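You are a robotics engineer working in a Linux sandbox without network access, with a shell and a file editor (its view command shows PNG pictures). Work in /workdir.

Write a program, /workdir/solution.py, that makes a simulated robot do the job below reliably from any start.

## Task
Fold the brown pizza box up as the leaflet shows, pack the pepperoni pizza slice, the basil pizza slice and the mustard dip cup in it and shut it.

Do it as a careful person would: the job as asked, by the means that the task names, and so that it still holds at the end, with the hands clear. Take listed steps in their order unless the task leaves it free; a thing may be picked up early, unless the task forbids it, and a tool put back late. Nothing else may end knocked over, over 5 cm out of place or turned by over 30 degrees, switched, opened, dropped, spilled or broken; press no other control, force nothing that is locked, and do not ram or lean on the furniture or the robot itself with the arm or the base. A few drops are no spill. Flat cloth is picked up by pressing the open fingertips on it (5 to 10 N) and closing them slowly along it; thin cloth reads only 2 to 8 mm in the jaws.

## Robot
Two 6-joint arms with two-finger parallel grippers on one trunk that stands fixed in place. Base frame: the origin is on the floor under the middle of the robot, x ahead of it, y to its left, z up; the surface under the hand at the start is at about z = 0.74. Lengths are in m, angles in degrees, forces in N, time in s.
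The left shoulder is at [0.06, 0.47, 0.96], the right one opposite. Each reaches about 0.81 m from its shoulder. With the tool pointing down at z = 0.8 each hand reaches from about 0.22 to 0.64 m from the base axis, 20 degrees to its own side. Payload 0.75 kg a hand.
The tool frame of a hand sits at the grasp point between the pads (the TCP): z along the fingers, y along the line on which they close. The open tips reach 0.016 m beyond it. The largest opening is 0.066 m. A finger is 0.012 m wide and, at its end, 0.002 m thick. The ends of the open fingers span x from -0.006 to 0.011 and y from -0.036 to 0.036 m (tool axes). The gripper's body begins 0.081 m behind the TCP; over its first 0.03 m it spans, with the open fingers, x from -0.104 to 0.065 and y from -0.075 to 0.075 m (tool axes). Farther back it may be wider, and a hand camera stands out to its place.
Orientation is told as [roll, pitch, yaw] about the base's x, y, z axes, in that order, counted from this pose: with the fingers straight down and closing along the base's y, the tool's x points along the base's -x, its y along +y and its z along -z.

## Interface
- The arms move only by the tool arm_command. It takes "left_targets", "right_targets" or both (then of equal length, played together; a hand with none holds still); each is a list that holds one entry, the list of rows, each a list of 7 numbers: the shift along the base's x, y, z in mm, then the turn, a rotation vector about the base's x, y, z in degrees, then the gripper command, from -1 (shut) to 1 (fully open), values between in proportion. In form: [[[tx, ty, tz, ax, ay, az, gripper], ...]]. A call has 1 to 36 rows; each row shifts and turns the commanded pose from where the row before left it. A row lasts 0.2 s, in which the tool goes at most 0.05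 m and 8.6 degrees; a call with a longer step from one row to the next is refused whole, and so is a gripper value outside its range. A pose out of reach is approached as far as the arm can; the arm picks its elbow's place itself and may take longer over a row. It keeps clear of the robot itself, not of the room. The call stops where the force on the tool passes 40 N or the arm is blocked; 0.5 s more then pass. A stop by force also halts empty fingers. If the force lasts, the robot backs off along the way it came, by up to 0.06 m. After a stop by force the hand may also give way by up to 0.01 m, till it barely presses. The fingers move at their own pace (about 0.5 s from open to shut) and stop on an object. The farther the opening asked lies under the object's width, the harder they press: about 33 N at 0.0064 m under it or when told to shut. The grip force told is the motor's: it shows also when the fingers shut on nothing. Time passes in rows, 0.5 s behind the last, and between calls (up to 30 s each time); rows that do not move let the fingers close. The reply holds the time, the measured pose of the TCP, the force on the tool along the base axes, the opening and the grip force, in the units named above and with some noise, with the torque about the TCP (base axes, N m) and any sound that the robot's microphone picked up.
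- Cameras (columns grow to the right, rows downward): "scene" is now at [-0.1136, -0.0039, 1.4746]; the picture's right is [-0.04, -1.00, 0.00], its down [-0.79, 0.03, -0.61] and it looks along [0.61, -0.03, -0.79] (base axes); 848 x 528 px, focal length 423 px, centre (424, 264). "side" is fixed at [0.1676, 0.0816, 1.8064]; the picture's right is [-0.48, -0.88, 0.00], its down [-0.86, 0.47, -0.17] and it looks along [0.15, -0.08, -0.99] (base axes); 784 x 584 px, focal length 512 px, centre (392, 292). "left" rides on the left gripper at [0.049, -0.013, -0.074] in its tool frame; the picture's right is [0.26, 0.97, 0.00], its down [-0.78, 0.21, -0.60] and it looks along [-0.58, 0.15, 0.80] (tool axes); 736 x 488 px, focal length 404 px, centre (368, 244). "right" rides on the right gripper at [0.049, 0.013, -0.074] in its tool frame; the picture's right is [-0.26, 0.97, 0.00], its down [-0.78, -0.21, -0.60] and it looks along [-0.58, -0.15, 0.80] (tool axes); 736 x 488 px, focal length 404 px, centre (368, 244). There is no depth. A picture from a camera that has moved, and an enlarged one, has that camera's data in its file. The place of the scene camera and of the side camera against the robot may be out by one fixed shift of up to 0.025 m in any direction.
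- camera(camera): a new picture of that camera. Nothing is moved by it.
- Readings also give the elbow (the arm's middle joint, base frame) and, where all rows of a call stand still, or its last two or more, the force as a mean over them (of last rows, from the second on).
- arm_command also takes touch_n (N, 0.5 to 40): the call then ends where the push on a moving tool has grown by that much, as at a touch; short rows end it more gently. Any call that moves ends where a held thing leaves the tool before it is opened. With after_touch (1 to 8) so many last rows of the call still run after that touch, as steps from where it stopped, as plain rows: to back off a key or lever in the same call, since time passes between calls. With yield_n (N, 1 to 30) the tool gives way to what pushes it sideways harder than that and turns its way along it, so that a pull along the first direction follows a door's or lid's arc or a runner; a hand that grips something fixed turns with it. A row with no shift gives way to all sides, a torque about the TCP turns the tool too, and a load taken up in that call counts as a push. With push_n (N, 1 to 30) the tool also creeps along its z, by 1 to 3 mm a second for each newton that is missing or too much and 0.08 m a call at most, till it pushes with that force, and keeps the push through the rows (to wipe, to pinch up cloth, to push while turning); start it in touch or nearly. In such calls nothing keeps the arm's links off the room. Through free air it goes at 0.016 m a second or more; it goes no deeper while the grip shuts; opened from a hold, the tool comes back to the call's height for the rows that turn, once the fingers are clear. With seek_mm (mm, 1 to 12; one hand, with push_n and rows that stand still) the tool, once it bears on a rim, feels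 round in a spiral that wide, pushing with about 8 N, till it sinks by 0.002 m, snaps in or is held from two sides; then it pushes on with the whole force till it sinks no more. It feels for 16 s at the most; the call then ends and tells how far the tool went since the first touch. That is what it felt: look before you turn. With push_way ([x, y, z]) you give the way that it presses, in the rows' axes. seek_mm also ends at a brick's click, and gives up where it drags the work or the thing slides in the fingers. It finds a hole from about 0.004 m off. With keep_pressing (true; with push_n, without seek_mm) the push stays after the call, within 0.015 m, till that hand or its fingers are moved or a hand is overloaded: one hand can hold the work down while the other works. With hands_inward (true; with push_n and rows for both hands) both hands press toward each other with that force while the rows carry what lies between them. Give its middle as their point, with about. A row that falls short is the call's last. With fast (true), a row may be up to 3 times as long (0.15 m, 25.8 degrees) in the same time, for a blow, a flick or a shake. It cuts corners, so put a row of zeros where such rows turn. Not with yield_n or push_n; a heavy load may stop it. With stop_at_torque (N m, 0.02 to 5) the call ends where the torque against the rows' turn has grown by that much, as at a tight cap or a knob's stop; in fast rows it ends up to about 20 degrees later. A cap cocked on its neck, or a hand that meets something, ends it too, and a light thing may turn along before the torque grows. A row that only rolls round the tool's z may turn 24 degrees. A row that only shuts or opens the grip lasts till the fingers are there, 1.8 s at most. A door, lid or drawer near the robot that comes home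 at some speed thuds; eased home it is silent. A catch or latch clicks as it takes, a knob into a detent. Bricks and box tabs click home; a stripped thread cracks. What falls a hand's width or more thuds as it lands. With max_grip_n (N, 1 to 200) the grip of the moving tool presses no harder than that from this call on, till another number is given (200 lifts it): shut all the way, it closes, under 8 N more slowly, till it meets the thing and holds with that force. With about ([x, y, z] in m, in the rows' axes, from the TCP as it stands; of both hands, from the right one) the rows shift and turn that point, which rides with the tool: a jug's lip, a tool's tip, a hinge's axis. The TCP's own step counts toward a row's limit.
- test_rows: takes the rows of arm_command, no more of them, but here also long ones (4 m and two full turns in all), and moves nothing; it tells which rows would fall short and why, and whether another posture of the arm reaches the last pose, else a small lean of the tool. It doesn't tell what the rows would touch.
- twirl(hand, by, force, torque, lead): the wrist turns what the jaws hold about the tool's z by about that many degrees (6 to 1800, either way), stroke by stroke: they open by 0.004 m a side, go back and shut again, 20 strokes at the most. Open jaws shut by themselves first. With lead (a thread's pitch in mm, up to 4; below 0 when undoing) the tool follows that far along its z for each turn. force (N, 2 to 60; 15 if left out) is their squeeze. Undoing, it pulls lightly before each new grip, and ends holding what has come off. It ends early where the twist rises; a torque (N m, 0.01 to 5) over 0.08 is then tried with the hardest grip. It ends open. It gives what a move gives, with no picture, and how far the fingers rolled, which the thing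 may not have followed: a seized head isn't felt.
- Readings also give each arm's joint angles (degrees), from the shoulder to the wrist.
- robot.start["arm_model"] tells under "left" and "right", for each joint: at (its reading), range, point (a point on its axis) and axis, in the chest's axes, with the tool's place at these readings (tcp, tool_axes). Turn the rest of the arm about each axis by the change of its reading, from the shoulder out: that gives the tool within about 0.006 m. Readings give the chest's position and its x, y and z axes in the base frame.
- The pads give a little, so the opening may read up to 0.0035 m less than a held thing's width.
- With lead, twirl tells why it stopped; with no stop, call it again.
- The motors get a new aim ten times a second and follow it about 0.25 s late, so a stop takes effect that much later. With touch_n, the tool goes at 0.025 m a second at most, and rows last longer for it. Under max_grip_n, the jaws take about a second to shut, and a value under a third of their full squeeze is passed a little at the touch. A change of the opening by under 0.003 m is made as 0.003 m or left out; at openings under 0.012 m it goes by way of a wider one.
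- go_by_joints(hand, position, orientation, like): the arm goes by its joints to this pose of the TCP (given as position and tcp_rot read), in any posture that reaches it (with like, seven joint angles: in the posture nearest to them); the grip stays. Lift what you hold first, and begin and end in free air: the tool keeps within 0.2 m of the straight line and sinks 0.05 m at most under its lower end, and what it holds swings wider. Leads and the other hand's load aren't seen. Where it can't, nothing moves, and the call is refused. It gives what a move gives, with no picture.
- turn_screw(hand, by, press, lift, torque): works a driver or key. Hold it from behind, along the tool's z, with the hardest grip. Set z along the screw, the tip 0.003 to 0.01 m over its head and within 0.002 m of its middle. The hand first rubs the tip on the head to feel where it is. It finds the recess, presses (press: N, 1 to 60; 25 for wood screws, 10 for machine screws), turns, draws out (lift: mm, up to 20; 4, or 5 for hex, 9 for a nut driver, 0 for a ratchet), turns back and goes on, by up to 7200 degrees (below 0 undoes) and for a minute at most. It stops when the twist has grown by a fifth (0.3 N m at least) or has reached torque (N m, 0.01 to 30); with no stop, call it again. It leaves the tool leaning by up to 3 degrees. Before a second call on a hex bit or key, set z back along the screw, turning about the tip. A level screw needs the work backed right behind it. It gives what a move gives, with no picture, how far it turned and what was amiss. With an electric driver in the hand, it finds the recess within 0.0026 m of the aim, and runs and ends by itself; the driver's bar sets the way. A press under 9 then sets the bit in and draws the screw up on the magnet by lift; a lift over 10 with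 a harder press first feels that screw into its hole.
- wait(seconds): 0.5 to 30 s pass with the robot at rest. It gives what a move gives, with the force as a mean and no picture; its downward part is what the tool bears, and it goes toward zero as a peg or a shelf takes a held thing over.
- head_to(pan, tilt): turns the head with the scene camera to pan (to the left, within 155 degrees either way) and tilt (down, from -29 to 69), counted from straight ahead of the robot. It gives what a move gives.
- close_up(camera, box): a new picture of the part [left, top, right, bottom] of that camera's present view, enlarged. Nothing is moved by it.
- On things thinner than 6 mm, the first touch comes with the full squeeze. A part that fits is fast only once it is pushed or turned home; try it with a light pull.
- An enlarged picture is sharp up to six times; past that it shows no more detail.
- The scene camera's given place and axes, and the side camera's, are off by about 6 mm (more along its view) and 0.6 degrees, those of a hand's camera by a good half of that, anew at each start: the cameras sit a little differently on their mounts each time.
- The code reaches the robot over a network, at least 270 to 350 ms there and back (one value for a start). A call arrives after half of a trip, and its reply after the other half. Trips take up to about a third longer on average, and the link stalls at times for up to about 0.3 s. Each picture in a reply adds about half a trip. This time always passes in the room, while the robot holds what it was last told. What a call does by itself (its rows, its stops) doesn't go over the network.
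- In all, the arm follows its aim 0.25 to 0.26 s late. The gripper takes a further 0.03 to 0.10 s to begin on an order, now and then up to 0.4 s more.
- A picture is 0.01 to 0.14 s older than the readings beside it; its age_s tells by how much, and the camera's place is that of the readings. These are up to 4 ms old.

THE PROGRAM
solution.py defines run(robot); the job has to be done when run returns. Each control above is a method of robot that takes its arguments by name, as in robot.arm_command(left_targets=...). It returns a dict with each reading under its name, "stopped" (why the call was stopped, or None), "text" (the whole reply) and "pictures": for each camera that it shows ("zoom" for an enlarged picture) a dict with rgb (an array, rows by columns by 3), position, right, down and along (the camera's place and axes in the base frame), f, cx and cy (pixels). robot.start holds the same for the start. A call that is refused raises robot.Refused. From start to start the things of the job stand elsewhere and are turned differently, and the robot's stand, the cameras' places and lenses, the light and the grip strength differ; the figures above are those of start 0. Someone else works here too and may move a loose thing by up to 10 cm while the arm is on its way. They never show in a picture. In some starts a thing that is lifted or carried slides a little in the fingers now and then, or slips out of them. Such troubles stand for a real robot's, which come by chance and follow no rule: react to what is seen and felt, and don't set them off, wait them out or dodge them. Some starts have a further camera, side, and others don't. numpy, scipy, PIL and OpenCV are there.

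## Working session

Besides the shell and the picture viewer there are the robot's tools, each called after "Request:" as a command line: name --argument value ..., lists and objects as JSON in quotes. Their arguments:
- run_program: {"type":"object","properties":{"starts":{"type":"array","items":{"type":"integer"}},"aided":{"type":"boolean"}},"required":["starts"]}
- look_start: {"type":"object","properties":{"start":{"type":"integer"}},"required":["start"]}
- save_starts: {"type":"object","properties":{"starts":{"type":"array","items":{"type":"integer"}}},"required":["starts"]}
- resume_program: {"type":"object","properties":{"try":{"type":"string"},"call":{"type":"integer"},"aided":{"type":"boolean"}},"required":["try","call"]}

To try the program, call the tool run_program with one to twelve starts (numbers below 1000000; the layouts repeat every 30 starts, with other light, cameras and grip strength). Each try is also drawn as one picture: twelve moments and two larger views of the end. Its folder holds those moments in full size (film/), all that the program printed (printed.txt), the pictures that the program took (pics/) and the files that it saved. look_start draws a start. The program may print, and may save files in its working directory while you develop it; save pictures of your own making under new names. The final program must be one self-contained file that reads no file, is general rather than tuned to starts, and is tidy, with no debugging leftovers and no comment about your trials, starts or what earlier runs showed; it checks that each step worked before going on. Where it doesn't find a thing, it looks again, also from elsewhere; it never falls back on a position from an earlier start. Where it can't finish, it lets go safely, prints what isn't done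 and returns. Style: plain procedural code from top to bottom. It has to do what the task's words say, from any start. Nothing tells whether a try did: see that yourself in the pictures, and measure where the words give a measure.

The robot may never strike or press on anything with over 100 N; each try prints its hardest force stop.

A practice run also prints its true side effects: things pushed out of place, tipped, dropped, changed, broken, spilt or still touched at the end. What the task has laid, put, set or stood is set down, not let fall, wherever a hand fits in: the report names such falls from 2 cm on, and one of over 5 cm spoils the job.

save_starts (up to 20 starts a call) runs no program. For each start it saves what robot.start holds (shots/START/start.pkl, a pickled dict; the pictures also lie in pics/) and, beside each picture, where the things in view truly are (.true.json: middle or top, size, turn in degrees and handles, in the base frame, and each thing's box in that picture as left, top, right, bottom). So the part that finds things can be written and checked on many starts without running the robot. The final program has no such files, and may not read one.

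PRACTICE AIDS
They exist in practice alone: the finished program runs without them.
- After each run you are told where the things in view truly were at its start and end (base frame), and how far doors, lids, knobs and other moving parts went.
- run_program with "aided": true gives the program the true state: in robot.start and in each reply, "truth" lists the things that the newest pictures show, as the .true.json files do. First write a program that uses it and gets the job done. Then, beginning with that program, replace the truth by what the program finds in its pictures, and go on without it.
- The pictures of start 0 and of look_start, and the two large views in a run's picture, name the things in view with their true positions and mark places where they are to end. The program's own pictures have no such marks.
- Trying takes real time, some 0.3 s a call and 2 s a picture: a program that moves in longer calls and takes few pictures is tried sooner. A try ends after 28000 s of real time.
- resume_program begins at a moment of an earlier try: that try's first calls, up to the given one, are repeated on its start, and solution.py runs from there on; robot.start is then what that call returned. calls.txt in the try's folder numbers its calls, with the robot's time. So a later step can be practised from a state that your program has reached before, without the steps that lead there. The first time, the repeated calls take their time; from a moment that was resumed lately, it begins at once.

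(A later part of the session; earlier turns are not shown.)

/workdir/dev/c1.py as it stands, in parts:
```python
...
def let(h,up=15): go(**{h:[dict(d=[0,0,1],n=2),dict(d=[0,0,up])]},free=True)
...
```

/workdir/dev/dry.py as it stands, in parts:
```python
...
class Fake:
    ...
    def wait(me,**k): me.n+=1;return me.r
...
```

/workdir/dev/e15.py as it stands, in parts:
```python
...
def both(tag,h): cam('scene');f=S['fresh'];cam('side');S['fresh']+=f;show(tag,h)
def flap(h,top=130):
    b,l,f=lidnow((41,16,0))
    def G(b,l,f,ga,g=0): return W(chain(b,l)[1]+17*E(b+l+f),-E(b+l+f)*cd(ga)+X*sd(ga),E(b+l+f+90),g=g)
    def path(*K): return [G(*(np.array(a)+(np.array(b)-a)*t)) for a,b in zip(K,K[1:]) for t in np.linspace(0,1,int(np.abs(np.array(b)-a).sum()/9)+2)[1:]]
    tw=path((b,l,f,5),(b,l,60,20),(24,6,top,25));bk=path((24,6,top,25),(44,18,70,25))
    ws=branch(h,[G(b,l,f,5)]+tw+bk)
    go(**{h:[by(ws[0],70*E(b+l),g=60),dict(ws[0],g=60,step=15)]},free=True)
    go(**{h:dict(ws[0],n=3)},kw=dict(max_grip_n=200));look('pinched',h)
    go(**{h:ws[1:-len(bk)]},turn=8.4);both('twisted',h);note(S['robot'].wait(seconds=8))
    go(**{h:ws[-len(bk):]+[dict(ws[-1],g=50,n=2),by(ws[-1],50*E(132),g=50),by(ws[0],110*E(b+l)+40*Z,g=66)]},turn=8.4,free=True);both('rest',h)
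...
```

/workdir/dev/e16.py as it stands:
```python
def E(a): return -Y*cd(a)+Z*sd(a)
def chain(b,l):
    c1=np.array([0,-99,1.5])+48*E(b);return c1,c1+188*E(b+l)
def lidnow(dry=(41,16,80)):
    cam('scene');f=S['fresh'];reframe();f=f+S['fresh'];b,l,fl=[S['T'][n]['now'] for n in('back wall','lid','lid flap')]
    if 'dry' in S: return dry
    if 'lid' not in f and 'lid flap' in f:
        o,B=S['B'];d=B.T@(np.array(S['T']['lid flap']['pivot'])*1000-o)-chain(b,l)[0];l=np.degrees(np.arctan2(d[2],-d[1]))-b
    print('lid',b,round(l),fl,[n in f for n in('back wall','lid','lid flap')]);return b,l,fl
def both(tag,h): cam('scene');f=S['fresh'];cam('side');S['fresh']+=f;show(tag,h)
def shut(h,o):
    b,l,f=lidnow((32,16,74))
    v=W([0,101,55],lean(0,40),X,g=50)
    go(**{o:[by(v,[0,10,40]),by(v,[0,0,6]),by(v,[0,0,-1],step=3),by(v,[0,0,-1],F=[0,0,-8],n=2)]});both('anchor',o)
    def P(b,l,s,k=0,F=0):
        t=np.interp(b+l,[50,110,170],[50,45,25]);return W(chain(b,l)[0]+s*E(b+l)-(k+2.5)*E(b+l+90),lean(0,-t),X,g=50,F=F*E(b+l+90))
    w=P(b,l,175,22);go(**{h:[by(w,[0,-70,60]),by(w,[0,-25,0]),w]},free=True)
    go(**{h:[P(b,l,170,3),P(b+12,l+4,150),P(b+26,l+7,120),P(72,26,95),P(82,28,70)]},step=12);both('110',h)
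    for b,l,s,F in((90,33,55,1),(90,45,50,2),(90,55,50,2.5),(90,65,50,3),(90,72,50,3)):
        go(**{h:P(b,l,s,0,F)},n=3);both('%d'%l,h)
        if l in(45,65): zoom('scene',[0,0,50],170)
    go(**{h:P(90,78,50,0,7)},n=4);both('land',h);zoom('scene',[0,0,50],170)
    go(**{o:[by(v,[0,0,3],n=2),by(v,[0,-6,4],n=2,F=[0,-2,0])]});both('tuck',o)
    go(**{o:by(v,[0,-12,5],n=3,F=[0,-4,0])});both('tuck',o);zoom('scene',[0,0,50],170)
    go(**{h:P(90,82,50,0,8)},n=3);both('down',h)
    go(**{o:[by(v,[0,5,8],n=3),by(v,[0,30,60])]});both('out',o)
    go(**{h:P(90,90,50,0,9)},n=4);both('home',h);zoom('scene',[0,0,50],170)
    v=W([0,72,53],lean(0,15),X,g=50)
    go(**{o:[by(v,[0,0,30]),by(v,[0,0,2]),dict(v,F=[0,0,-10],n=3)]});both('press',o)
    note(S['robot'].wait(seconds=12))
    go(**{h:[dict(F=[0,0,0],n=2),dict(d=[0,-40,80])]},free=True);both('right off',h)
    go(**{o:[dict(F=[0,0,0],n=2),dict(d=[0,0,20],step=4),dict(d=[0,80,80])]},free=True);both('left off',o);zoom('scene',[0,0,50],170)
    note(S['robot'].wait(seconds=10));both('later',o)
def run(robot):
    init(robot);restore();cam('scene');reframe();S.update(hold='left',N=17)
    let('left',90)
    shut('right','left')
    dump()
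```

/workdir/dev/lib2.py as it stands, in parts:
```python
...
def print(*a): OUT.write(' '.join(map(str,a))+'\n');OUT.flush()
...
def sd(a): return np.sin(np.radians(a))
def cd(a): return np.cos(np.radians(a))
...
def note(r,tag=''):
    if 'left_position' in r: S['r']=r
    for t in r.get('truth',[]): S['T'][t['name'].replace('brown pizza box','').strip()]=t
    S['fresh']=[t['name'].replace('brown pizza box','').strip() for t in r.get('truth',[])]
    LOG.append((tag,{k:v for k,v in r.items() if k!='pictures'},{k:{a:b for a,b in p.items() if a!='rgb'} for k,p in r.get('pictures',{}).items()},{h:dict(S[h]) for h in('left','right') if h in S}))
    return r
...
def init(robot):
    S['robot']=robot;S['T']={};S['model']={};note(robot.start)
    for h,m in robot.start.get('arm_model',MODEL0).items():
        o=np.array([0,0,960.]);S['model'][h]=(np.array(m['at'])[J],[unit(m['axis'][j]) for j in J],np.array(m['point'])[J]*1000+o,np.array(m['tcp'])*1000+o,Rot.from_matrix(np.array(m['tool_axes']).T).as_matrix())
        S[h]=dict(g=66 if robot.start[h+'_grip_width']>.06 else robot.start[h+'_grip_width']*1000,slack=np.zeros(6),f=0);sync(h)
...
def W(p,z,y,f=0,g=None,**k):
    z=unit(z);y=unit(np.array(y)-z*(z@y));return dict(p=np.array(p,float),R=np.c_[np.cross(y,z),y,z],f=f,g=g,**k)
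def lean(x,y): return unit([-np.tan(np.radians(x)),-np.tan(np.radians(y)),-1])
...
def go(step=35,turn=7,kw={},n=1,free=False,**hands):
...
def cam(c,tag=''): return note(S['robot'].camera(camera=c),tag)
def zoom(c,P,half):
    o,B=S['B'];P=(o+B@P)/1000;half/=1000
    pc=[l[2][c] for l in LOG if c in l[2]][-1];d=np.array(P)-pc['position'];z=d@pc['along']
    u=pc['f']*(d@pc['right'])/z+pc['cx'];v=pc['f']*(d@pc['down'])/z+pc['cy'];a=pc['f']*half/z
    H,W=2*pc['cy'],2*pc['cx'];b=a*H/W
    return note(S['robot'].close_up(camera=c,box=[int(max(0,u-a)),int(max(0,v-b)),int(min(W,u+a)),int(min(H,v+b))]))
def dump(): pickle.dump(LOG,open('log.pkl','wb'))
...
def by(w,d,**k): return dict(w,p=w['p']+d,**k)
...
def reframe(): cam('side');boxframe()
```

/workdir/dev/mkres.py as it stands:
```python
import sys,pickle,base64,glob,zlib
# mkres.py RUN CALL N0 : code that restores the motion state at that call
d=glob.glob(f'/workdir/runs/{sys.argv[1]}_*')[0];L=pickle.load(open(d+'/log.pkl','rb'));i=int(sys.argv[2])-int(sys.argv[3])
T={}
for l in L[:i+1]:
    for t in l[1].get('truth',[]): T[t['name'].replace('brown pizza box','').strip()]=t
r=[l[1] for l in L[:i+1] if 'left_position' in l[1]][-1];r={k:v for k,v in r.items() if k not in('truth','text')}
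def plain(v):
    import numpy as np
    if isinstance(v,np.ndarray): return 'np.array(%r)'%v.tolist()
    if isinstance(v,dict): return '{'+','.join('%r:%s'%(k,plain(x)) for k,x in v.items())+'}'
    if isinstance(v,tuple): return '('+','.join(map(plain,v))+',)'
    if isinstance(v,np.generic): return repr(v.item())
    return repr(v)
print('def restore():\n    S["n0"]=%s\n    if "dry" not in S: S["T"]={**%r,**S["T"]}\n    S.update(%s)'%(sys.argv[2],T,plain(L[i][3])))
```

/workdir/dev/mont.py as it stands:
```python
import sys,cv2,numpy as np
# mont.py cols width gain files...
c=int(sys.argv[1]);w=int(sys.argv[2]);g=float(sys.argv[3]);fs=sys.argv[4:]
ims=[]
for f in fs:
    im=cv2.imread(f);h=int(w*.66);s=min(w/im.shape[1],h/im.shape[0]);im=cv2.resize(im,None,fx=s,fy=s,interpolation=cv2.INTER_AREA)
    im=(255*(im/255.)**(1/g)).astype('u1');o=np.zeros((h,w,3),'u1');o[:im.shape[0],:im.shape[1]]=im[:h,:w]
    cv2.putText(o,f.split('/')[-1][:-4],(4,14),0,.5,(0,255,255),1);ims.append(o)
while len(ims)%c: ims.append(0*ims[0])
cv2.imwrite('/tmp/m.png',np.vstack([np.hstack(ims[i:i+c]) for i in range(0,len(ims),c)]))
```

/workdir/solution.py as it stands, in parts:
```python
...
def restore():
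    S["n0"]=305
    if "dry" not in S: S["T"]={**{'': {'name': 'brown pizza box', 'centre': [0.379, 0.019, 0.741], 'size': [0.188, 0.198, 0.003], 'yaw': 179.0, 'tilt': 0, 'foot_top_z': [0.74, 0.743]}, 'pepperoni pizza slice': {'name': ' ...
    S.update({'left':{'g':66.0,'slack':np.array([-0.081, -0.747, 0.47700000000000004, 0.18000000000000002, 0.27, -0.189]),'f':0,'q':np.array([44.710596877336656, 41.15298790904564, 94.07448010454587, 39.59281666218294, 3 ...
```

```bash
cd /workdir && ./o; python3 dev/mont.py 3 620 1.4 $(ls $(ls -d runs/*/ | tail -1)pics/*zoom.png)
```

```text
lid 31.6 16 73.9 [True, True, True]
anchor #313 l [ -1.7 102.5  47.9] lag(-2 1 -6) F(1 -1 3) w50 bw=32 fw=89 iw=90 lbe=86 lfe=90 llw?=88 ls=90 l=16 lf=74 rbe=86 rlw?=89 rs=89 wt=89 box(0 0 1) 0 t0
110 #317 r [  1.3 -85.9 116. ] lag(1 -2 0) F(-2 -2 1) w49 bw=84 lbe=89 l=27 rbe=89 box(0 0 2) 0 t0
33 #320 r [  0.5 -70.6  99.6] lag(1 1 3) F(-3 -3 3) w49 bw=90 lbe=90 l=33 rbe=90 box(0 0 1) 0 t0
45 #323 r [ -0.1 -63.6  89.6] lag(-0 2 3) F(-3 -3 4) w49 l=44 box(0 0 1) 0 t0
55 #327 r [ -0.8 -58.6  81. ] lag(-1 1 1) F(-3 -4 3) w49 l=54 rfe=90 box(0 0 1) 0 t0
65 #330 r [ -1.  -53.8  73.2] lag(-1 1 0) F(-3 -3 3) w49 l=63 box(0 0 1) 0 t0
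72 #334 r [ -1.2 -51.5  67.5] lag(-1 1 0) F(-3 -3 3) w49 l=70 box(0 0 1) 0 t0
land #337 r [ -1.8 -51.1  62.8] lag(-2 -0 0) F(-5 -7 12) w49 l=76 lf=72 box(0 0 1) 0 t0
tuck #341 l [-0.8 98.7 52.6] lag(-1 4 -6) F(-2 4 -4) w50 l=72 lf=85 box(1 1 1) 0 t0
tuck #344 l [ 0.1 89.1 57.5] lag(0 0 -2) F(-2 4 -3) w50 bw=91 l=70 lf=99 box(2 2 1) 0 t0
down #348 r [  0.1 -49.2  67. ] lag(0 1 8) F(-6 -10 19) w49 lf=101 box(2 3 1) 0 t0
out #351 l [ -0.2 130.3 115.3] lag(-0 -1 0) F(4 -0 -2) w50 bw=90 l=88 lf=20 box(0 0 1) 0 t0
home #354 r [ -0.7 -46.6  53.2] lag(-1 2 1) F(-1 -4 14) w49 lf=17 box(1 3 1) 0 t0
press #358 l [-2.1 71.3 52.8] lag(-2 -1 -0) F(1 -1 15) w50 l=90 lf=-48 box(2 3 1) 0 t0
right off #362 r [ -2.2 -89.4 131.4] lag(0 0 0) F(3 4 -1) w49 bw=88 l=94 lf=-58 rbe?=89 box(1 4 1) 0 t0
left off #365 l [ -0.3 152.  152. ] lag(0 0 0) F(3 -3 -1) w50 bw=82 lbe=89 l=62 lf=-4 box(1 8 1) -1 t0
later #369 l [ -1.7 153.4 152.8] lag(-1 1 1) F(1 -1 -0) w50  box(1 8 1) -1 t0
```

View /tmp/m.png

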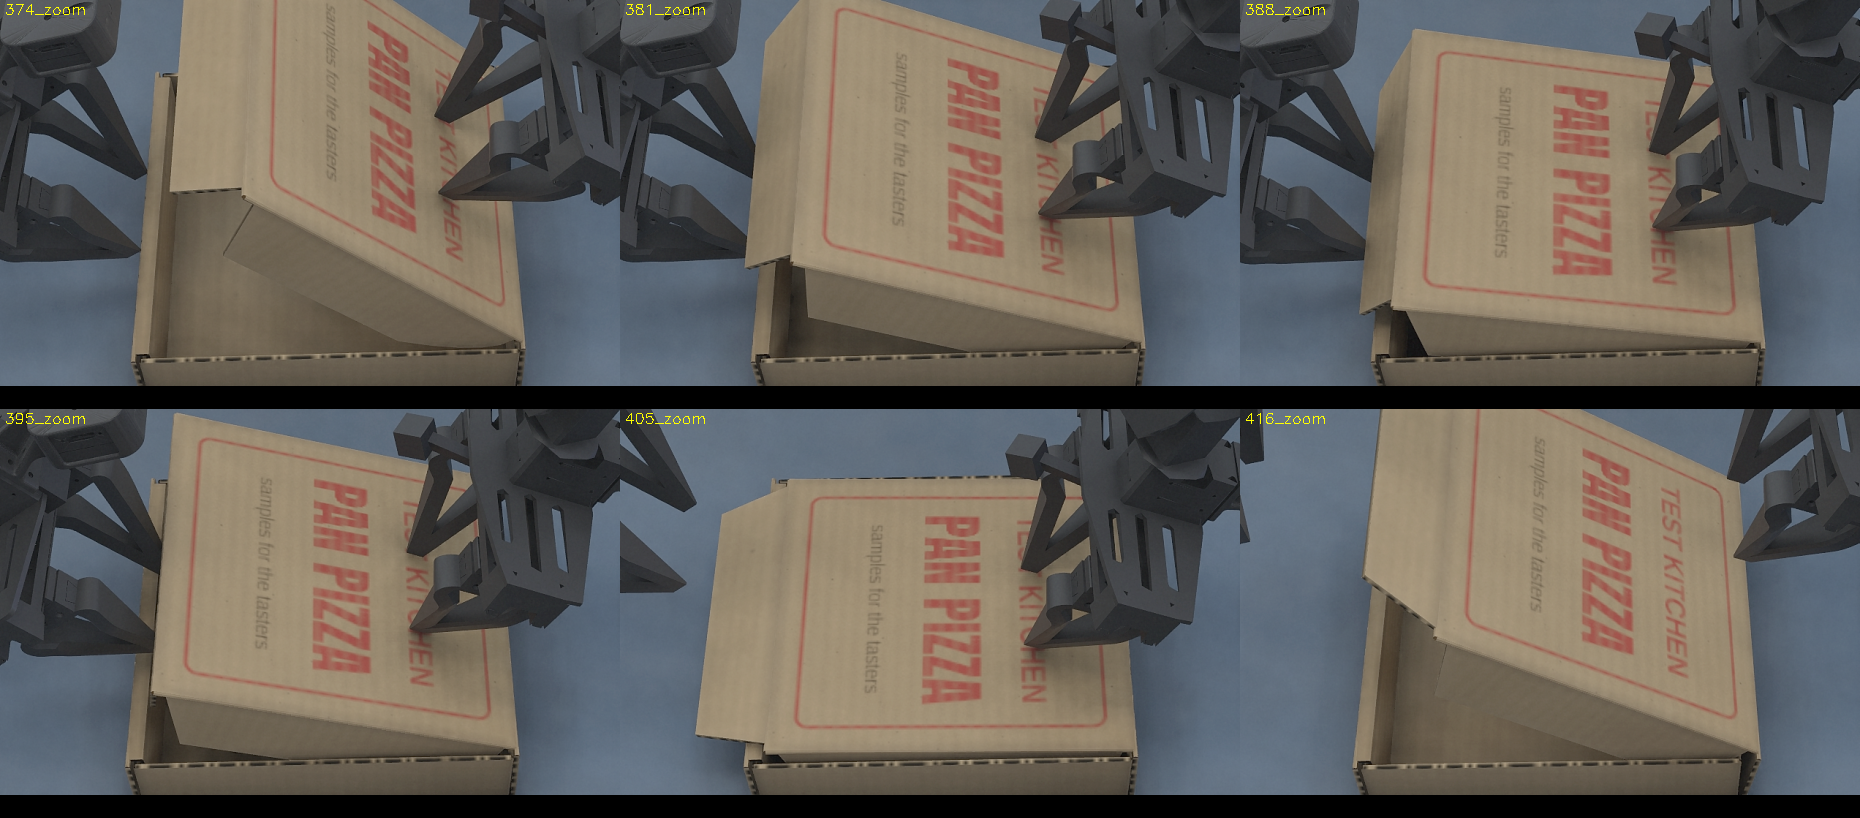

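```bash
cd /workdir && python3 - <<'E'
s=open('dev/e15.py').read()
s=s[:s.index("def flap(")]+'''def shut(h,o):
    b,l,f=lidnow((32,16,74))
    v=W([0,103,30],lean(0,42),Y,f=-1,g=4)
    go(**{o:[by(v,[0,25,90]),by(v,[0,15,0]),by(v,[0,0,0],step=5)]},free=True);both('anchor',o)
    def P(b,l,s,k=0,F=0,g=66):
        t=np.interp(b+l,[110,150],[50,34]);return W(chain(b,l)[0]+s*E(b+l)-(k+2)*E(b+l+90),lean(0,-t),Y,f=1,g=g,F=F*E(b+l+90))
    w=P(b,l,175,28);go(**{h:[by(w,[0,-60,60]),by(w,[0,-20,0]),w]},free=True)
    go(**{h:[P(b,l,172,8),P(b+12,l+4,165),P(b+26,l+7,140),P(72,26,100),P(82,28,70),P(90,33,55,0,1),P(90,45,50,0,2)]},step=12);both('45',h)
    go(**{h:[P(90,55,48,0,2.5),P(90,63,48,0,3),P(90,63,48,0,3,52)]},n=3);both('63',h);zoom('scene',[0,0,50],170)
    def Q(l,s,t=33,k=0,F=(0,0)): 
        e,n=E(90+l),E(180+l);return W(chain(90,l)[0]+s*e-(k+2)*n,n*cd(t)-e*sd(t),Y,f=-1,g=44,F=[0,*F])
    go(**{o:[by(v,[0,30,0]),by(v,[0,45,130]),Q(63,166,k=45)]},free=True)
    go(**{o:[Q(63,166,k=5),Q(68,166),Q(75,166,F=(0,-1))]},step=10);both('75',o)
    go(**{o:[Q(75,155,F=(-2,-1)),Q(75,146,F=(-4,-1))]},n=3);both('tuck',o);zoom('scene',[0,0,50],170)
    go(**{o:[Q(78,146,F=(-4,-1))]},n=3);both('78',o)
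    go(**{o:[Q(81,146,F=(-4,-1.5))]},n=3);both('81',o);zoom('scene',[0,0,50],170)
    go(**{o:[Q(82,153,20,F=(-1,-2)),Q(84,156,5,F=(0,-2))]},n=3);both('84',o)
    go(**{o:[Q(90,156,-5,F=(0,-2)),Q(92,156,-8,F=(0,-4))]},n=3);both('home',o);zoom('scene',[0,0,50],170)
    note(S['robot'].wait(seconds=12))
    go(**{h:[dict(F=[0,0,0],n=2),dict(d=[0,-15,10],step=5),dict(d=[0,-60,80])]},free=True);both('right off',h)
    go(**{o:[dict(F=[0,0,0],n=2),dict(d=[0,0,20],step=4),dict(d=[0,100,80])]},free=True);both('left off',o);zoom('scene',[0,0,50],170)
    note(S['robot'].wait(seconds=10));both('later',o)
def run(robot):
    init(robot);restore();cam('scene');reframe();S.update(hold='left',N=17)
    let('left',90)
    shut('right','left')
    dump()
'''
open('dev/e16.py','w').write(s)
E
(cat dev/lib2.py dev/c1.py dev/e16.py; python3 dev/mkres.py 049 305 247) > solution.py; python3 dev/dry.py 0 379 19
```

```text
left [ 25.7  15.3  70.5  -7.8  31.3 -83.1] [ 51.4  42.7 112.8  68.9  73.3  46. ]
right [ -7.1 -10.1 102.4  41.9  29.6 -46.4] [ 43.3  31.4 134.7  88.4  77.4  12.3]
49 calls 134 rows
```

Request:
resume_program --try "049_start0" --call 305 --aided true

```text
start 0: the program ran to its end; ended at 607 s after 49 calls; force stops 0; side effects: none; picture: runs/052_start0/film.png
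truly, at the start (base frame, m): brown pizza box middle [0.387, 0.065, 0.741], turned 176.0 degrees; pepperoni pizza slice middle [0.351, 0.388, 0.75], turned -86.0 degrees; brown pizza box inside top [0.386, 0.063, 0.743], turned 176.0 degrees; basil pizza slice middle [0.444, 0.413, 0.75], turned 85.0 degrees; mustard dip cup middle [0.506, -0.392, 0.754], turned 157.0 degrees; brown pizza box right back ear middle [0.259, -0.049, 0.741], turned to 0.0 degrees (shut 90.0, open 0.0); brown pizza box back wall middle [0.377, -0.058, 0.741], turned to -0.0 degrees (shut 90.0, open 0.0); brown pizza box right lid wing middle [0.26, -0.171, 0.741], turned to 0.0 degrees (shut 90.0, open 0.0); brown pizza box right side middle [0.269, 0.074, 0.741], turned to 0.0 degrees (shut 90.0, open 0.0); brown pizza box lid middle [0.368, -0.176, 0.741], turned to 0.0 degrees (shut 90.0, open 0.0); brown pizza box left back ear middle [0.495, -0.067, 0.741], turned to 0.0 degrees (shut 90.0, open 0.0); brown pizza box inner wall middle [0.4, 0.242, 0.741], turned to 0.0 degrees (shut 90.0, open 0.0); brown pizza box wall top middle [0.398, 0.215, 0.741], turned to -0.0 degrees (shut 90.0, open 0.0); brown pizza box front wall middle [0.396, 0.188, 0.741], turned to -0.0 degrees (shut 90.0, open 0.0); brown pizza box left lid wing middle [0.476, -0.188, 0.741], turned to 0.0 degrees (shut 90.0, open 0.0); brown pizza box lid flap middle [0.359, -0.289, 0.741], turned to 0.0 degrees (shut 90.0, open 0.0)
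truly, at the end (base frame, m): brown pizza box middle [0.379, 0.03, 0.741], turned 180.0 degrees; pepperoni pizza slice middle [0.351, 0.388, 0.75], turned -86.0 degrees; brown pizza box inside top [0.379, 0.028, 0.743], turned 180.0 degrees; basil pizza slice middle [0.444, 0.413, 0.75], turned 85.0 degrees; mustard dip cup middle [0.506, -0.392, 0.754], turned 157.0 degrees; brown pizza box wall top middle [0.379, 0.126, 0.79], turned to 89.1 degrees (shut 90.0, open 0.0); brown pizza box front wall middle [0.379, 0.129, 0.766], turned to 89.4 degrees (shut 90.0, open 0.0); brown pizza box back wall middle [0.379, -0.07, 0.766], turned to 89.5 degrees (shut 90.0, open 0.0); brown pizza box inner wall middle [0.379, 0.122, 0.766], turned to 90.1 degrees (shut 90.0, open 0.0); brown pizza box lid flap middle [0.379, 0.118, 0.763], turned to 87.6 degrees (shut 90.0, open 0.0); brown pizza box right back ear middle [0.311, -0.066, 0.766], turned to 89.5 degrees (shut 90.0, open 0.0); brown pizza box right front ear middle [0.314, 0.126, 0.766], turned to 89.6 degrees (shut 90.0, open 0.0); brown pizza box left back ear middle [0.446, -0.067, 0.766], turned to 89.6 degrees (shut 90.0, open 0.0); brown pizza box lid middle [0.379, 0.024, 0.786], turned to 92.6 degrees (shut 90.0, open 0.0); brown pizza box right lid wing middle [0.289, 0.027, 0.767], turned to 88.7 degrees (shut 90.0, open 0.0); brown pizza box left lid wing middle [0.469, 0.026, 0.767], turned to 87.8 degrees (shut 90.0, open 0.0)
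truly, parts that move: brown pizza box right back ear turns from 90 (shut) to 0 (open) degrees: 0 at the start, 0 to 90.1 on the way, 89.5 at the end; brown pizza box back wall turns from 90 (shut) to 0 (open) degrees: -0 at the start, -0 to 90.5 on the way, 89.5 at the end; brown pizza box right lid wing turns from 90 (shut) to 0 (open) degrees: 0 at the start, 0 to 88.8 on the way, 88.7 at the end; brown pizza box right side turns from 90 (shut) to 0 (open) degrees: 0 at the start, 0 to 89.4 on the way, 89.4 at the end; brown pizza box lid turns from 90 (shut) to 0 (open) degrees: 0 at the start, 0 to 92.6 on the way, 92.6 at the end; brown pizza box left back ear turns from 90 (shut) to 0 (open) degrees: 0 at the start, 0 to 90 on the way, 89.6 at the end; brown pizza box inner wall turns from 90 (shut) to 0 (open) degrees: 0 at the start, 0 to 90.2 on the way, 90.1 at the end; brown pizza box wall top turns from 90 (shut) to 0 (open) degrees: -0 at the start, -0 to 89.1 on the way, 89.1 at the end
```

```bash
cd /workdir && ./o; python3 dev/mont.py 3 620 1.4 $(ls $(ls -d runs/*/ | tail -1)pics/*zoom.png)
```

```text
lid 31.6 16 73.9 [True, True, True]
anchor #313 l [  0.9 102.6  32. ] lag(0 0 0) F(-2 1 2) w4 bw=32 fw=89 iw=90 lbe=86 lfe=90 llw?=88 ls=90 l=16 lf=74 rbe=86 rlw?=89 rs=89 wt=89 box(0 0 1) 0 t0
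45 #317 r [  0.7 -64.6  90.5] lag(1 1 5) F(-3 -3 4) w65 bw=90 lbe=90 l=40 rbe=90 box(-0 1 1) 0 t0
63 #320 r [ -0.6 -60.1  72.3] lag(-1 -3 -1) F(-2 -5 3) w52 l=60 box(-0 1 1) 0 t0
75 #325 l [-0.4 62.8 92. ] lag(-0 2 -2) F(4 -3 -0) w44 l=75 rfe=90 box(-1 5 1) 0 t0
tuck #328 l [-0.5 39.9 89.1] lag(-0 -1 -0) F(-3 6 1) w44 lf=109 box(-2 1 1) 0 t0
78 #332 l [-2.8 41.2 80. ] lag(-3 -2 -2) F(3 0 0) w44 l=79 lf=110 box(-3 -0 1) 1 t0
81 #335 l [-2.8 42.5 73.2] lag(-3 -2 -1) F(0 2 2) w44 l=82 box(-3 -0 1) 1 t0
84 #339 l [-0.5 57.3 65.9] lag(-0 1 -2) F(-3 3 0) w44 l=84 lf=94 box(-0 10 1) 1 t0
home #342 l [ 0.1 59.  46. ] lag(0 2 -0) F(-4 4 8) w44 l=92 lf=88 box(-0 11 1) 1 t0
right off #347 r [  -1.  -132.6  163.5] lag(0 0 0) F(4 2 -1) w52 fw=90 box(-0 11 1) 1 t0
left off #350 l [  0.5 158.9 144.9] lag(0 0 0) F(3 -3 -1) w44 fw=89 l=93 box(-0 11 1) 1 t0
later #354 l [ -1.1 160.3 146. ] lag(-2 1 1) F(2 -2 -1) w44  box(-0 11 1) 1 t0
```

View /tmp/m.png

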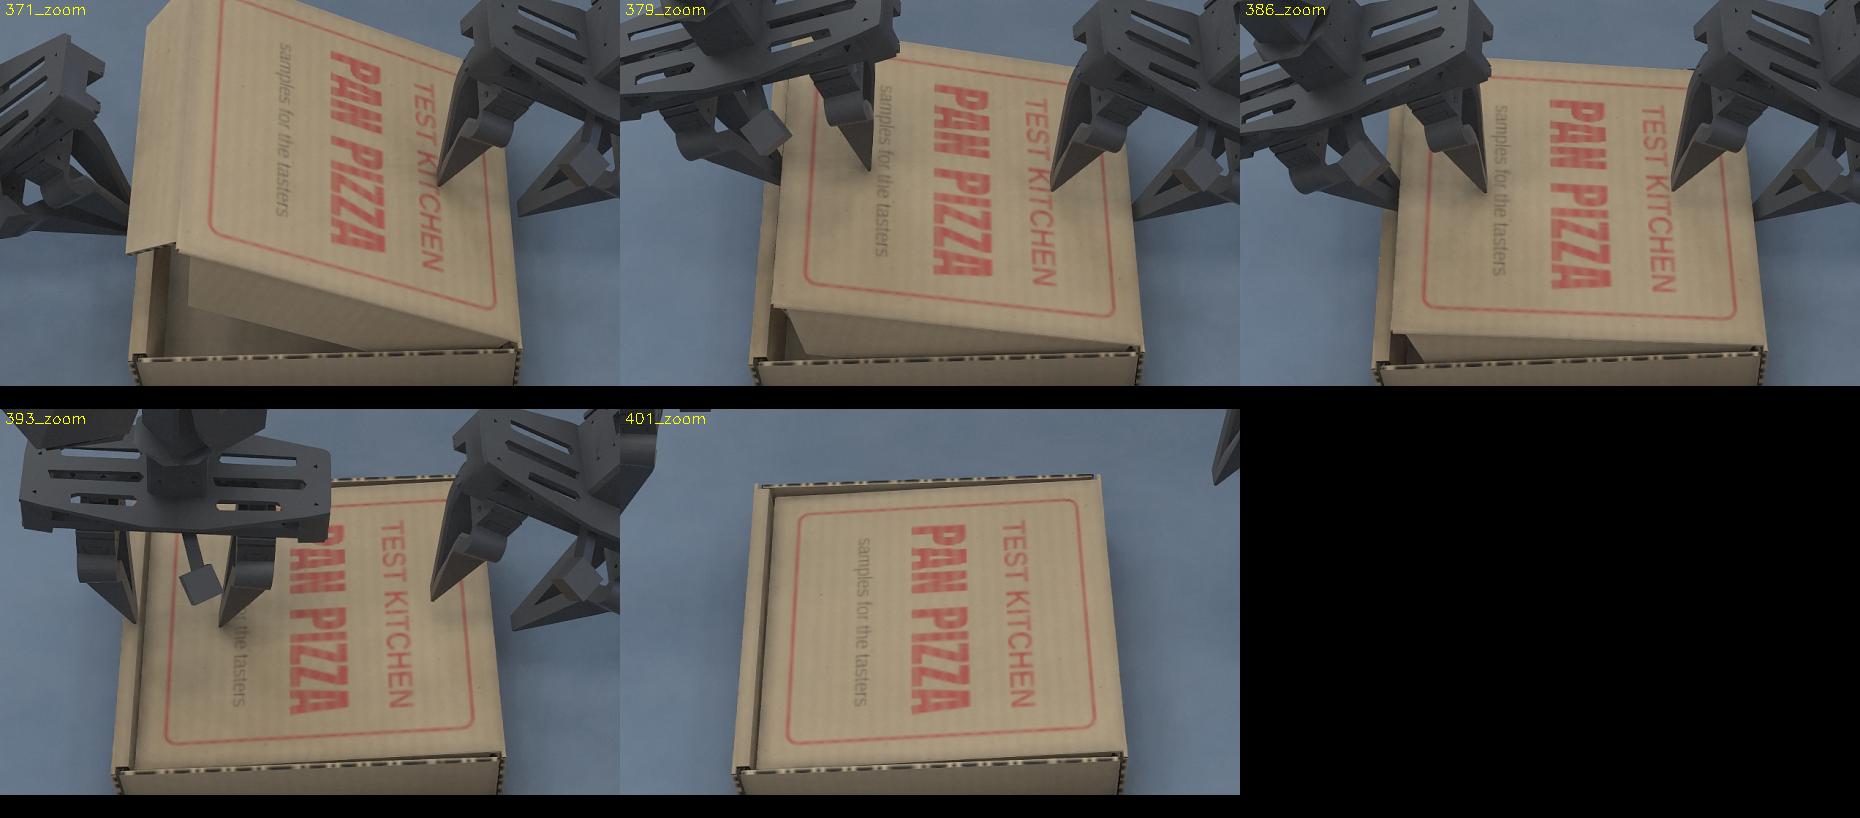

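```bash
cd /workdir && cat dev/kfit.py; cat dev/lay.py; python3 dev/lay.py; cat shots/0/pics/000_scene.true.json | head -c 1500
```

```text
import sys,pickle,os,numpy as np
os.chdir('/tmp');sys.path.insert(0,'/workdir/dev')
import lib2 as s
np.set_printoptions(precision=2)
T=[];E=[]
for d in sys.argv[1:]:
    L=pickle.load(open(f'/workdir/runs/{d}/log.pkl','rb'))
    class R: start=dict(L[0][1])
    s.init(R)
    for tag,r,p,st in L:
        if 'left_position' not in r or not st: continue
        s.S['r']=r
        for h in st:
            if 'cmd' not in st[h]: continue
            q=s.joints(h);qc=s.ik(h,*st[h]['cmd'],q)[0];p,R,P,A=s.fk(h,q)
            tau=np.cross(A,(p-P)/1000)@r[h+'_ft_force']+A@r[h+'_torque'];T.append(-tau);E.append(qc+s.sag(h,q)-q)
T=np.array(T);E=np.array(E)
import cv2
im=np.full((600,900,3),255,'u1')
for k in range(6):
    a=np.polyfit(E[:,k],T[:,k],1);print(k,a,np.std(T[:,k]-np.polyval(a,E[:,k])),E[:,k].min(),E[:,k].max())
    for e,t in zip(E[:,k],T[:,k]): cv2.circle(im,(int(k%3*300+150+e/abs(E[:,k]).max()*140),int(k//3*300+150-t/abs(T[:,k]).max()*140)),2,(200,0,0),-1)
cv2.imwrite('/tmp/m.png',im)
import json,glob,numpy as np,cv2,sys
sys.path.insert(0,'dev')
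from cal0 import out
ims=[]
for n in range(20):
    T={}
    for f in glob.glob(f'shots/{n}/pics/*.true.json'):
        for t in json.load(open(f))['things']: T[t['name']]=t
    if n==0: print([ (k,{a:b for a,b in t.items() if a!='name'}) for k,t in T.items() if not k.startswith('brown pizza box ') or k.endswith(('lid','inside'))])
    im=np.full((230,380,3),255,'u1')
    def px(p): p=np.atleast_2d(p);return np.c_[190-p[:,1]*300,250-p[:,0]*300].astype('i4')
    b=T['brown pizza box'];a=np.radians(b['yaw']);R=np.array([[np.cos(a),-np.sin(a)],[np.sin(a),np.cos(a)]])
    cv2.fillPoly(im,[px(out@R.T+b['centre'][:2])],(120,160,200));cv2.circle(im,tuple(px(b['centre'][:2])[0]),3,0,-1)
    for k,t in T.items():
        if k.startswith('brown') or 'size' not in t or 'centre' not in t: continue
        a=np.radians(t.get('yaw',0));R=np.array([[np.cos(a),-np.sin(a)],[np.sin(a),np.cos(a)]]);s=np.array(t['size'][:2])/2
        cv2.polylines(im,[px(np.array([[1,1],[1,-1],[-1,-1],[-1,1]])*s@R.T+t['centre'][:2])],1,(0,0,200),1)
    for y in(-.47,.47): cv2.circle(im,tuple(px([.06,y])[0]),int(.598*300),(200,200,200),1)
    for x in (.2,.4,.6): cv2.line(im,tuple(px([x,1])[0]),tuple(px([x,-1])[0]),(220,220,220),1)
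    cv2.line(im,(190,0),(190,230),(220,220,220),1)
    cv2.putText(im,str(n),(4,14),0,.5,0,1);cv2.rectangle(im,(0,0),(379,229),0,1);ims.append(im)
cv2.imwrite('/tmp/m.png',np.vstack([np.hstack(ims[i:i+4]) for i in range(0,20,4)]))
[('brown pizza box', {'centre': [0.387, 0.065, 0.741], 'size': [0.188, 0.198, 0.003], 'yaw': 176.0, 'tilt': 0, 'foot_top_z': [0.74, 0.743], 'box': [12, 0, 276, 115]}), ('pepperoni pizza slice', {'centre': [0.351, 0.388, 0.75], 'size': [0.105, 0.052, 0.02], 'yaw': -86.0, 'tilt': 0, 'foot_top_z': [0.74, 0.76], 'box': [476, 3, 623, 101]}), ('brown pizza box inside', {'top': [0.386, 0.063, 0.743], 'size': [0.161, 0.161], 'yaw': 176.0}), ('basil pizza slice', {'centre': [0.444, 0.413, 0.75], 'size': [0.105, 0.052, 0.02], 'yaw': 85.0, 'tilt': 0, 'foot_top_z': [0.74, 0.76], 'box': [458, 117, 581, 196]}), ('mustard dip cup', {'centre': [0.506, -0.392, 0.754], 'size': [0.052, 0.052, 0.029], 'yaw': 157.0, 'tilt': 0, 'foot_top_z': [0.74, 0.769]}), ('brown pizza box lid', {'centre': [0.368, -0.176, 0.741], 'moves': 'turns', 'axis': [-1.0, 0.08, 0.0], 'pivot': [0.375, -0.082, 0.741], 'now': 0.0, 'shut_open': [90.0, 0.0]})]
{"time_s": 0.0, "things": [{"name": "brown pizza box", "centre": [0.387, 0.065, 0.741], "size": [0.188, 0.198, 0.003], "yaw": 176.0, "tilt": 0, "foot_top_z": [0.74, 0.743], "box": [330, 255, 434, 334]}, {"name": "pepperoni pizza slice", "centre": [0.351, 0.388, 0.75], "size": [0.105, 0.052, 0.02], "yaw": -86.0, "tilt": 0, "foot_top_z": [0.74, 0.76], "box": [192, 296, 252, 327]}, {"name": "brown pizza box inside", "top": [0.386, 0.063, 0.743], "size": [0.161, 0.161], "yaw": 176.0}, {"name": "basil pizza slice", "centre": [0.444, 0.413, 0.75], "size": [0.105, 0.052, 0.02], "yaw": 85.0, "tilt": 0, "foot_top_z": [0.74, 0.76], "box": [192, 262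, 250, 287]}, {"name": "mustard dip cup", "centre": [0.506, -0.392, 0.754], "size": [0.052, 0.052, 0.029], "yaw": 157.0, "tilt": 0, "foot_top_z": [0.74, 0.769], "box": [578, 224, 603, 248]}, {"name": "brown pizza box right back ear", "centre": [0.259, -0.049, 0.741], "handles": [[0.262, -0.069, 0.741]], "moves": "turns", "axis": [-1.0, 0.08, 0.0], "pivot": [0.261, -0.022, 0.741], "now": 0.0, "shut_open": [90.0, 0.0], "box": [430, 335, 459, 357]}, {"name": "brown pizza box back wall", "centre": [0.377, -0.058, 0.741], "moves": "turns", "axis": [-1.0, 0.08, 0.0], "pivot": [0.379, -0.034, 0.741], "now": -0.0, "shut_open": [90.0, 0.0], "box": [432, 257, 458, 335]}, {"name": "brown pizza box right lid wing", "centre": [0.26, -0.171, 0.741], "handles": [[0.246, -0.181, 0.741]], "moves": "turns", "axis": [0.08, 1.0, 0.0], "pivot": [0.279, -0.169, 0.
```

```bash
cd /workdir && python3 dev/mont.py 4 480 1.3 $(for i in $(seq 0 19); do ls shots/$i/pics/*scene.png; done)
```

```text
(no output)
```

View /tmp/m.png

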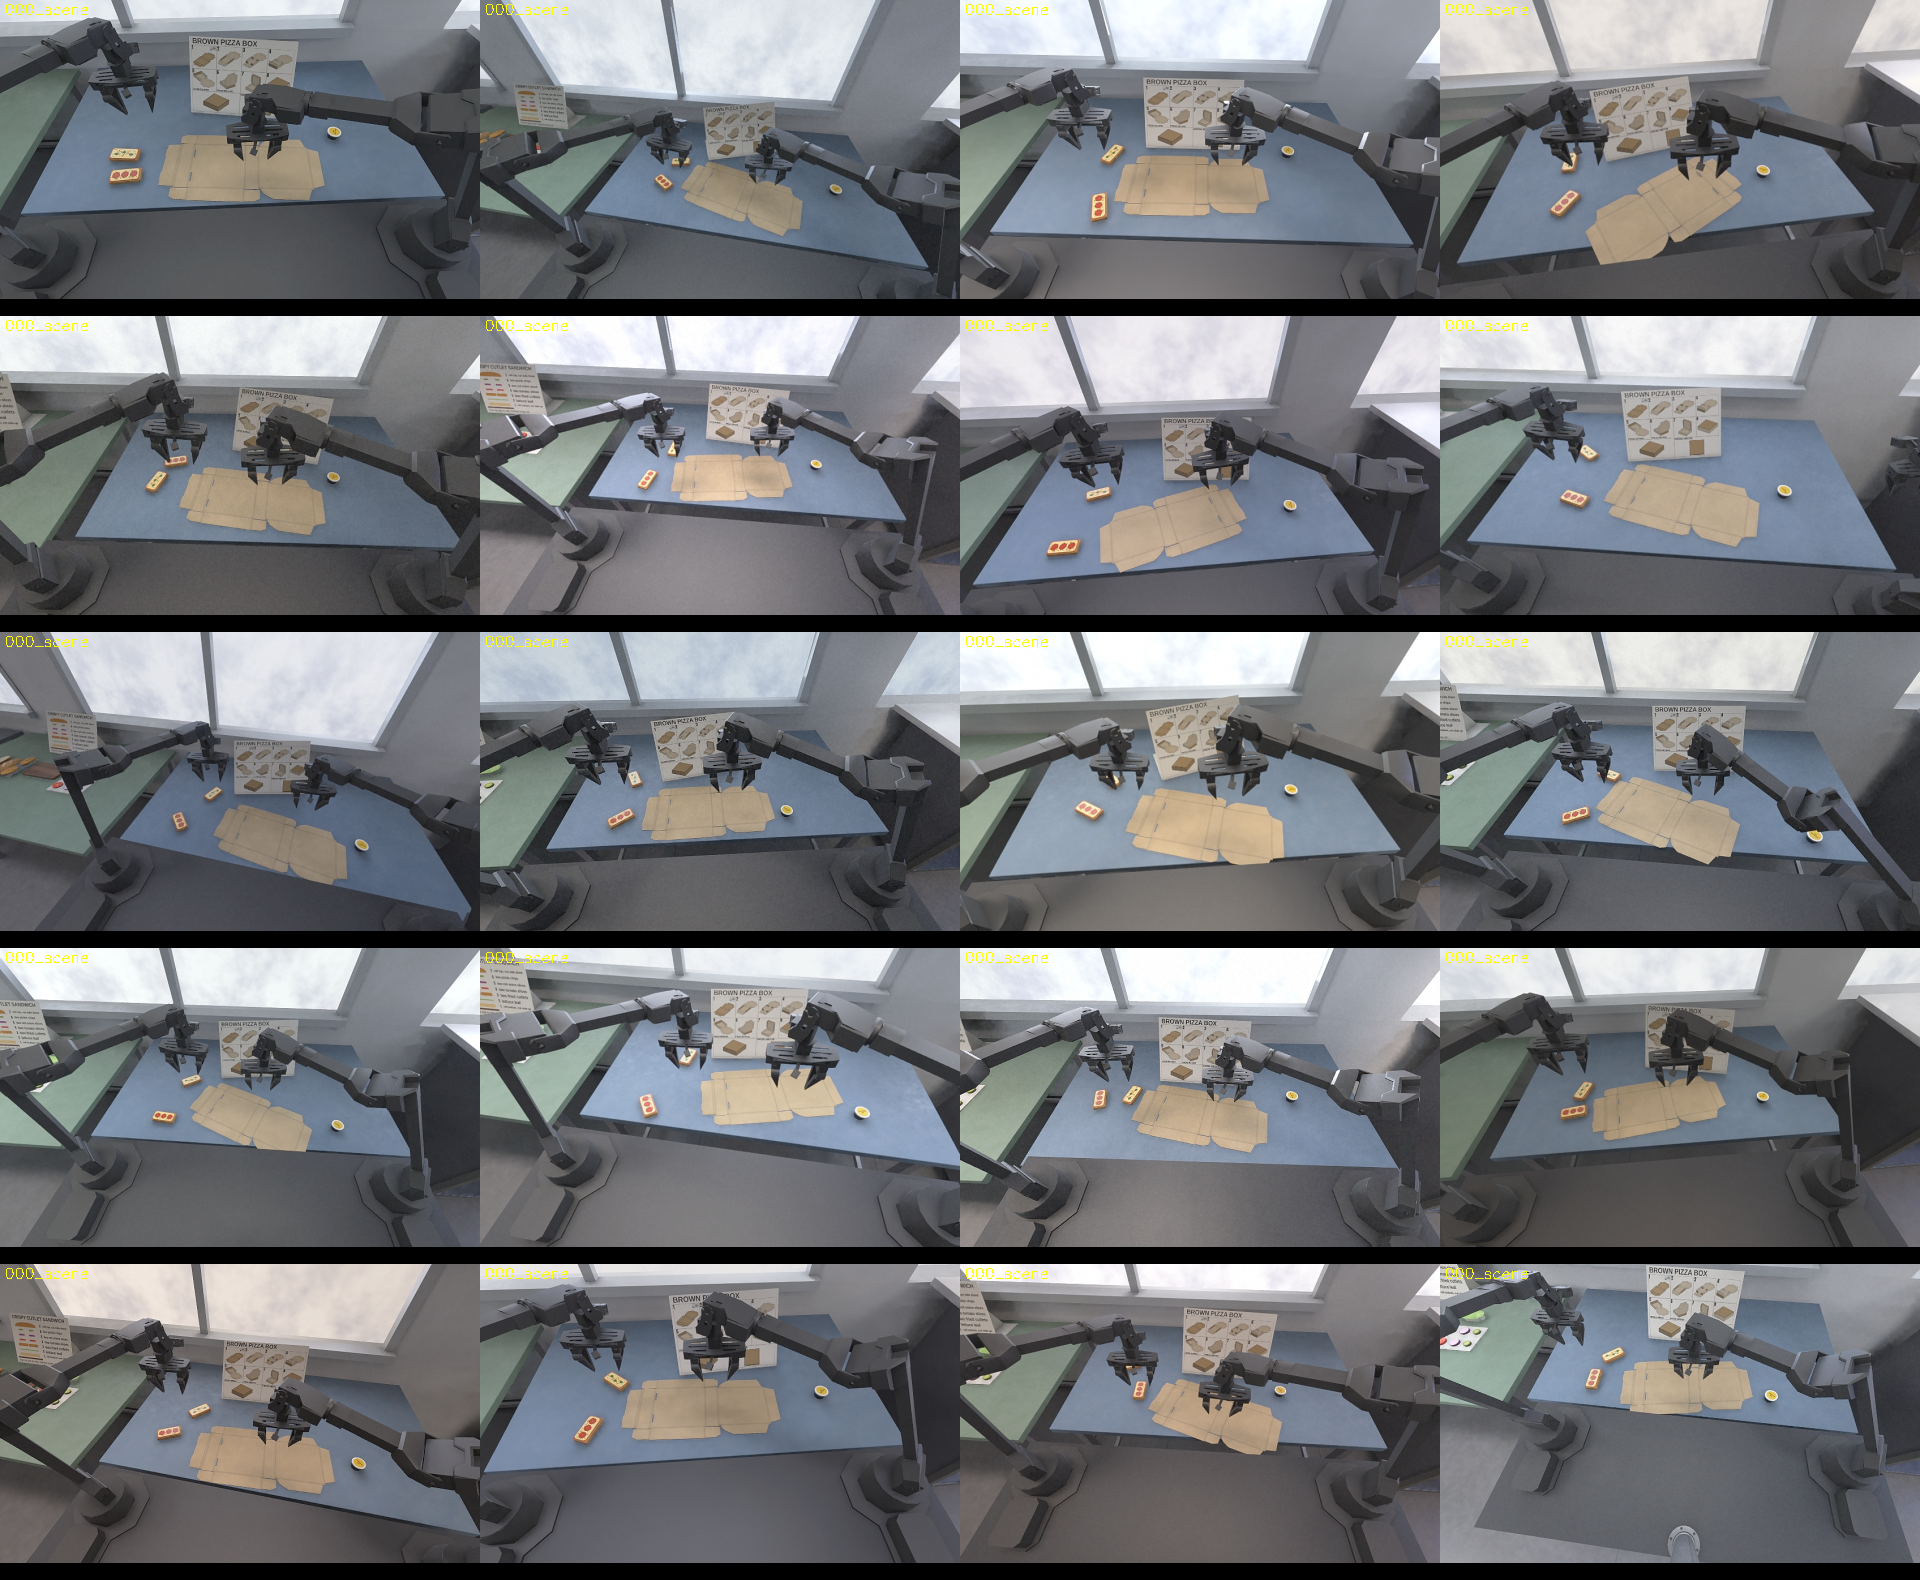

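```bash
cd /workdir && python3 - <<'E'
import json,glob,numpy as np,pickle
for n in range(20):
    T={}
    for f in glob.glob(f'shots/{n}/pics/*.true.json'):
        for t in json.load(open(f))['things']: T[t['name']]=t
    st=pickle.load(open(f'shots/{n}/start.pkl','rb'));c=st['pictures']['scene']
    g=lambda k:'%4.0f %4.0f %4.0f'%(T[k]['centre'][0]*1e3,T[k]['centre'][1]*1e3,T[k]['yaw']) if k in T else '      ?       '
    print('%2d'%n,g('brown pizza box'),'|',g('pepperoni pizza slice'),'|',g('basil pizza slice'),'|',g('mustard dip cup')[:9],'| cam',np.round(np.array(c['position'])*1e3),'f %.0f'%c['f'],st['head pan, tilt'],'side' in st['pictures'],T['brown pizza box']['size'],T['brown pizza box']['centre'][2],[k for k in T if 'pizza' not in k and 'cup' not in k], T.get('mustard dip cup',{}).get('size'),T.get('pepperoni pizza slice',{}).get('size'))
E
python3 dev/lay.py >/dev/null
```

```text
 0  387   65  176 |  351  388  -86 |  444  413   85 |  506 -392 | cam [-114.   -4. 1475.] f 423 [-2.4, 52.4] True [0.188, 0.198, 0.003] 0.741 [] [0.052, 0.052, 0.029] [0.105, 0.052, 0.02]
 1  459   85  166 |  437  397 -123 |  594  357  -77 |  518 -459 | cam [-101.   16. 1493.] f 315 [8.7, 41.6] True [0.188, 0.198, 0.003] 0.741 [] [0.052, 0.052, 0.029] [0.105, 0.052, 0.02]
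 2  448  121 -179 |  328  361   17 |  584  386  -21 |  616 -373 | cam [-104.    3. 1486.] f 411 [1.6, 45.5] True [0.188, 0.198, 0.003] 0.741 [] [0.052, 0.052, 0.029] [0.105, 0.052, 0.02]
 3  444  -94   28 |  454  358  146 |  664  381  179 |  500 -410 | cam [-102.  -13. 1491.] f 430 [-7.1, 42.7] True [0.188, 0.198, 0.003] 0.741 [] [0.052, 0.052, 0.029] [0.105, 0.052, 0.02]
 4  427   38  173 |  607  314  -76 |  484  370  163 |  521 -404 | cam [-108.    3. 1482.] f 375 [1.7, 47.9] True [0.188, 0.198, 0.003] 0.741 [] [0.052, 0.052, 0.029] [0.105, 0.052, 0.02]
 5  443   88 -174 |  387  403  167 |  606  325   -5 |  544 -426 | cam [-111.    8. 1478.] f 332 [4.6, 50.1] True [0.188, 0.198, 0.003] 0.741 [] [0.052, 0.052, 0.029] [0.105, 0.052, 0.02]
 6  437  -44   15 |  331  443  -89 |  584  385  105 |  440 -454 | cam [-100.   -9. 1493.] f 374 [-4.7, 41.7] True [0.188, 0.198, 0.003] 0.741 [] [0.052, 0.052, 0.029] [0.105, 0.052, 0.02]
 7  465  116  167 |  421  442 -107 |  681  480 -128 |  501 -364 | cam [-104.    7. 1487.] f 428 [3.7, 45.0] True [0.188, 0.198, 0.003] 0.741 [] [0.052, 0.052, 0.029] [0.105, 0.052, 0.02]
 8  383   21  171 |  360  416   42 |  578  314  153 |  405 -421 | cam [-103.   23. 1494.] f 324 [12.4, 41.6] True [0.188, 0.198, 0.003] 0.741 [] [0.052, 0.052, 0.029] [0.105, 0.052, 0.02]
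 9  435   95 -179 |  401  391  125 |  641  388   27 |  394 -335 | cam [-105.   -6. 1486.] f 356 [-3.3, 45.9] True [0.188, 0.198, 0.003] 0.741 [] [0.052, 0.052, 0.029] [0.105, 0.052, 0.02]
10  399   18  165 |  467  389 -121 |  630  337 -136 |  509 -440 | cam [-108.   -8. 1482.] f 399 [-4.5, 47.9] True [0.188, 0.198, 0.003] 0.741 [] [0.052, 0.052, 0.029] [0.105, 0.052, 0.02]
11  449  218  161 |  383  497  116 |  623  433 -111 |  355 -419 | cam [-104.    8. 1487.] f 399 [4.6, 45.1] True [0.188, 0.198, 0.003] 0.741 [] [0.052, 0.052, 0.029] [0.105, 0.052, 0.02]
12  412   76  156 |  344  397  -96 |  596  326  -58 |  346 -407 | cam [-110.    6. 1479.] f 325 [3.7, 49.6] True [0.188, 0.198, 0.003] 0.741 [] [0.052, 0.052, 0.029] [0.105, 0.052, 0.02]
13  481   -8 -167 |  355  390   34 |  660  299  169 |  438 -439 | cam [-114.   15. 1476.] f 394 [8.9, 51.8] True [0.188, 0.198, 0.003] 0.741 [] [0.052, 0.052, 0.029] [0.105, 0.052, 0.02]
14  443  121  169 |  498  504 -166 |  528  360  162 |  533 -383 | cam [-110.    3. 1479.] f 361 [1.5, 49.6] True [0.188, 0.198, 0.003] 0.741 [] [0.052, 0.052, 0.029] [0.105, 0.052, 0.02]
15  474  101 -172 |  461  381   99 |  583  365  161 |  467 -448 | cam [-110.   -8. 1479.] f 369 [-4.9, 49.8] True [0.188, 0.198, 0.003] 0.741 [] [0.052, 0.052, 0.029] [0.105, 0.052, 0.02]
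16  378  127 -177 |  421  470  -64 |  586  380  135 |  413 -346 | cam [-107.   20. 1485.] f 367 [11.2, 46.1] True [0.188, 0.198, 0.003] 0.741 [] [0.052, 0.052, 0.029] [0.105, 0.052, 0.02]
17  448   91  178 |  362  402  159 |  589  346 -129 |  467 -462 | cam [-116.   -7. 1472.] f 426 [-4.7, 53.9] True [0.188, 0.198, 0.003] 0.741 [] [0.052, 0.052, 0.029] [0.105, 0.052, 0.02]
18  429   35  161 |  512  310    3 |  681  401  -68 |  541 -357 | cam [-117.    6. 1470.] f 354 [3.5, 55.0] True [0.188, 0.198, 0.003] 0.741 [] [0.052, 0.052, 0.029] [0.105, 0.052, 0.02]
19  365  142 -172 |  358  478 -178 |  506  428  -50 |  349 -309 | cam [-133.    9. 1457.] f 339 [6.8, 64.4] True [0.188, 0.198, 0.003] 0.741 [] [0.052, 0.052, 0.029] [0.105, 0.052, 0.02]
```

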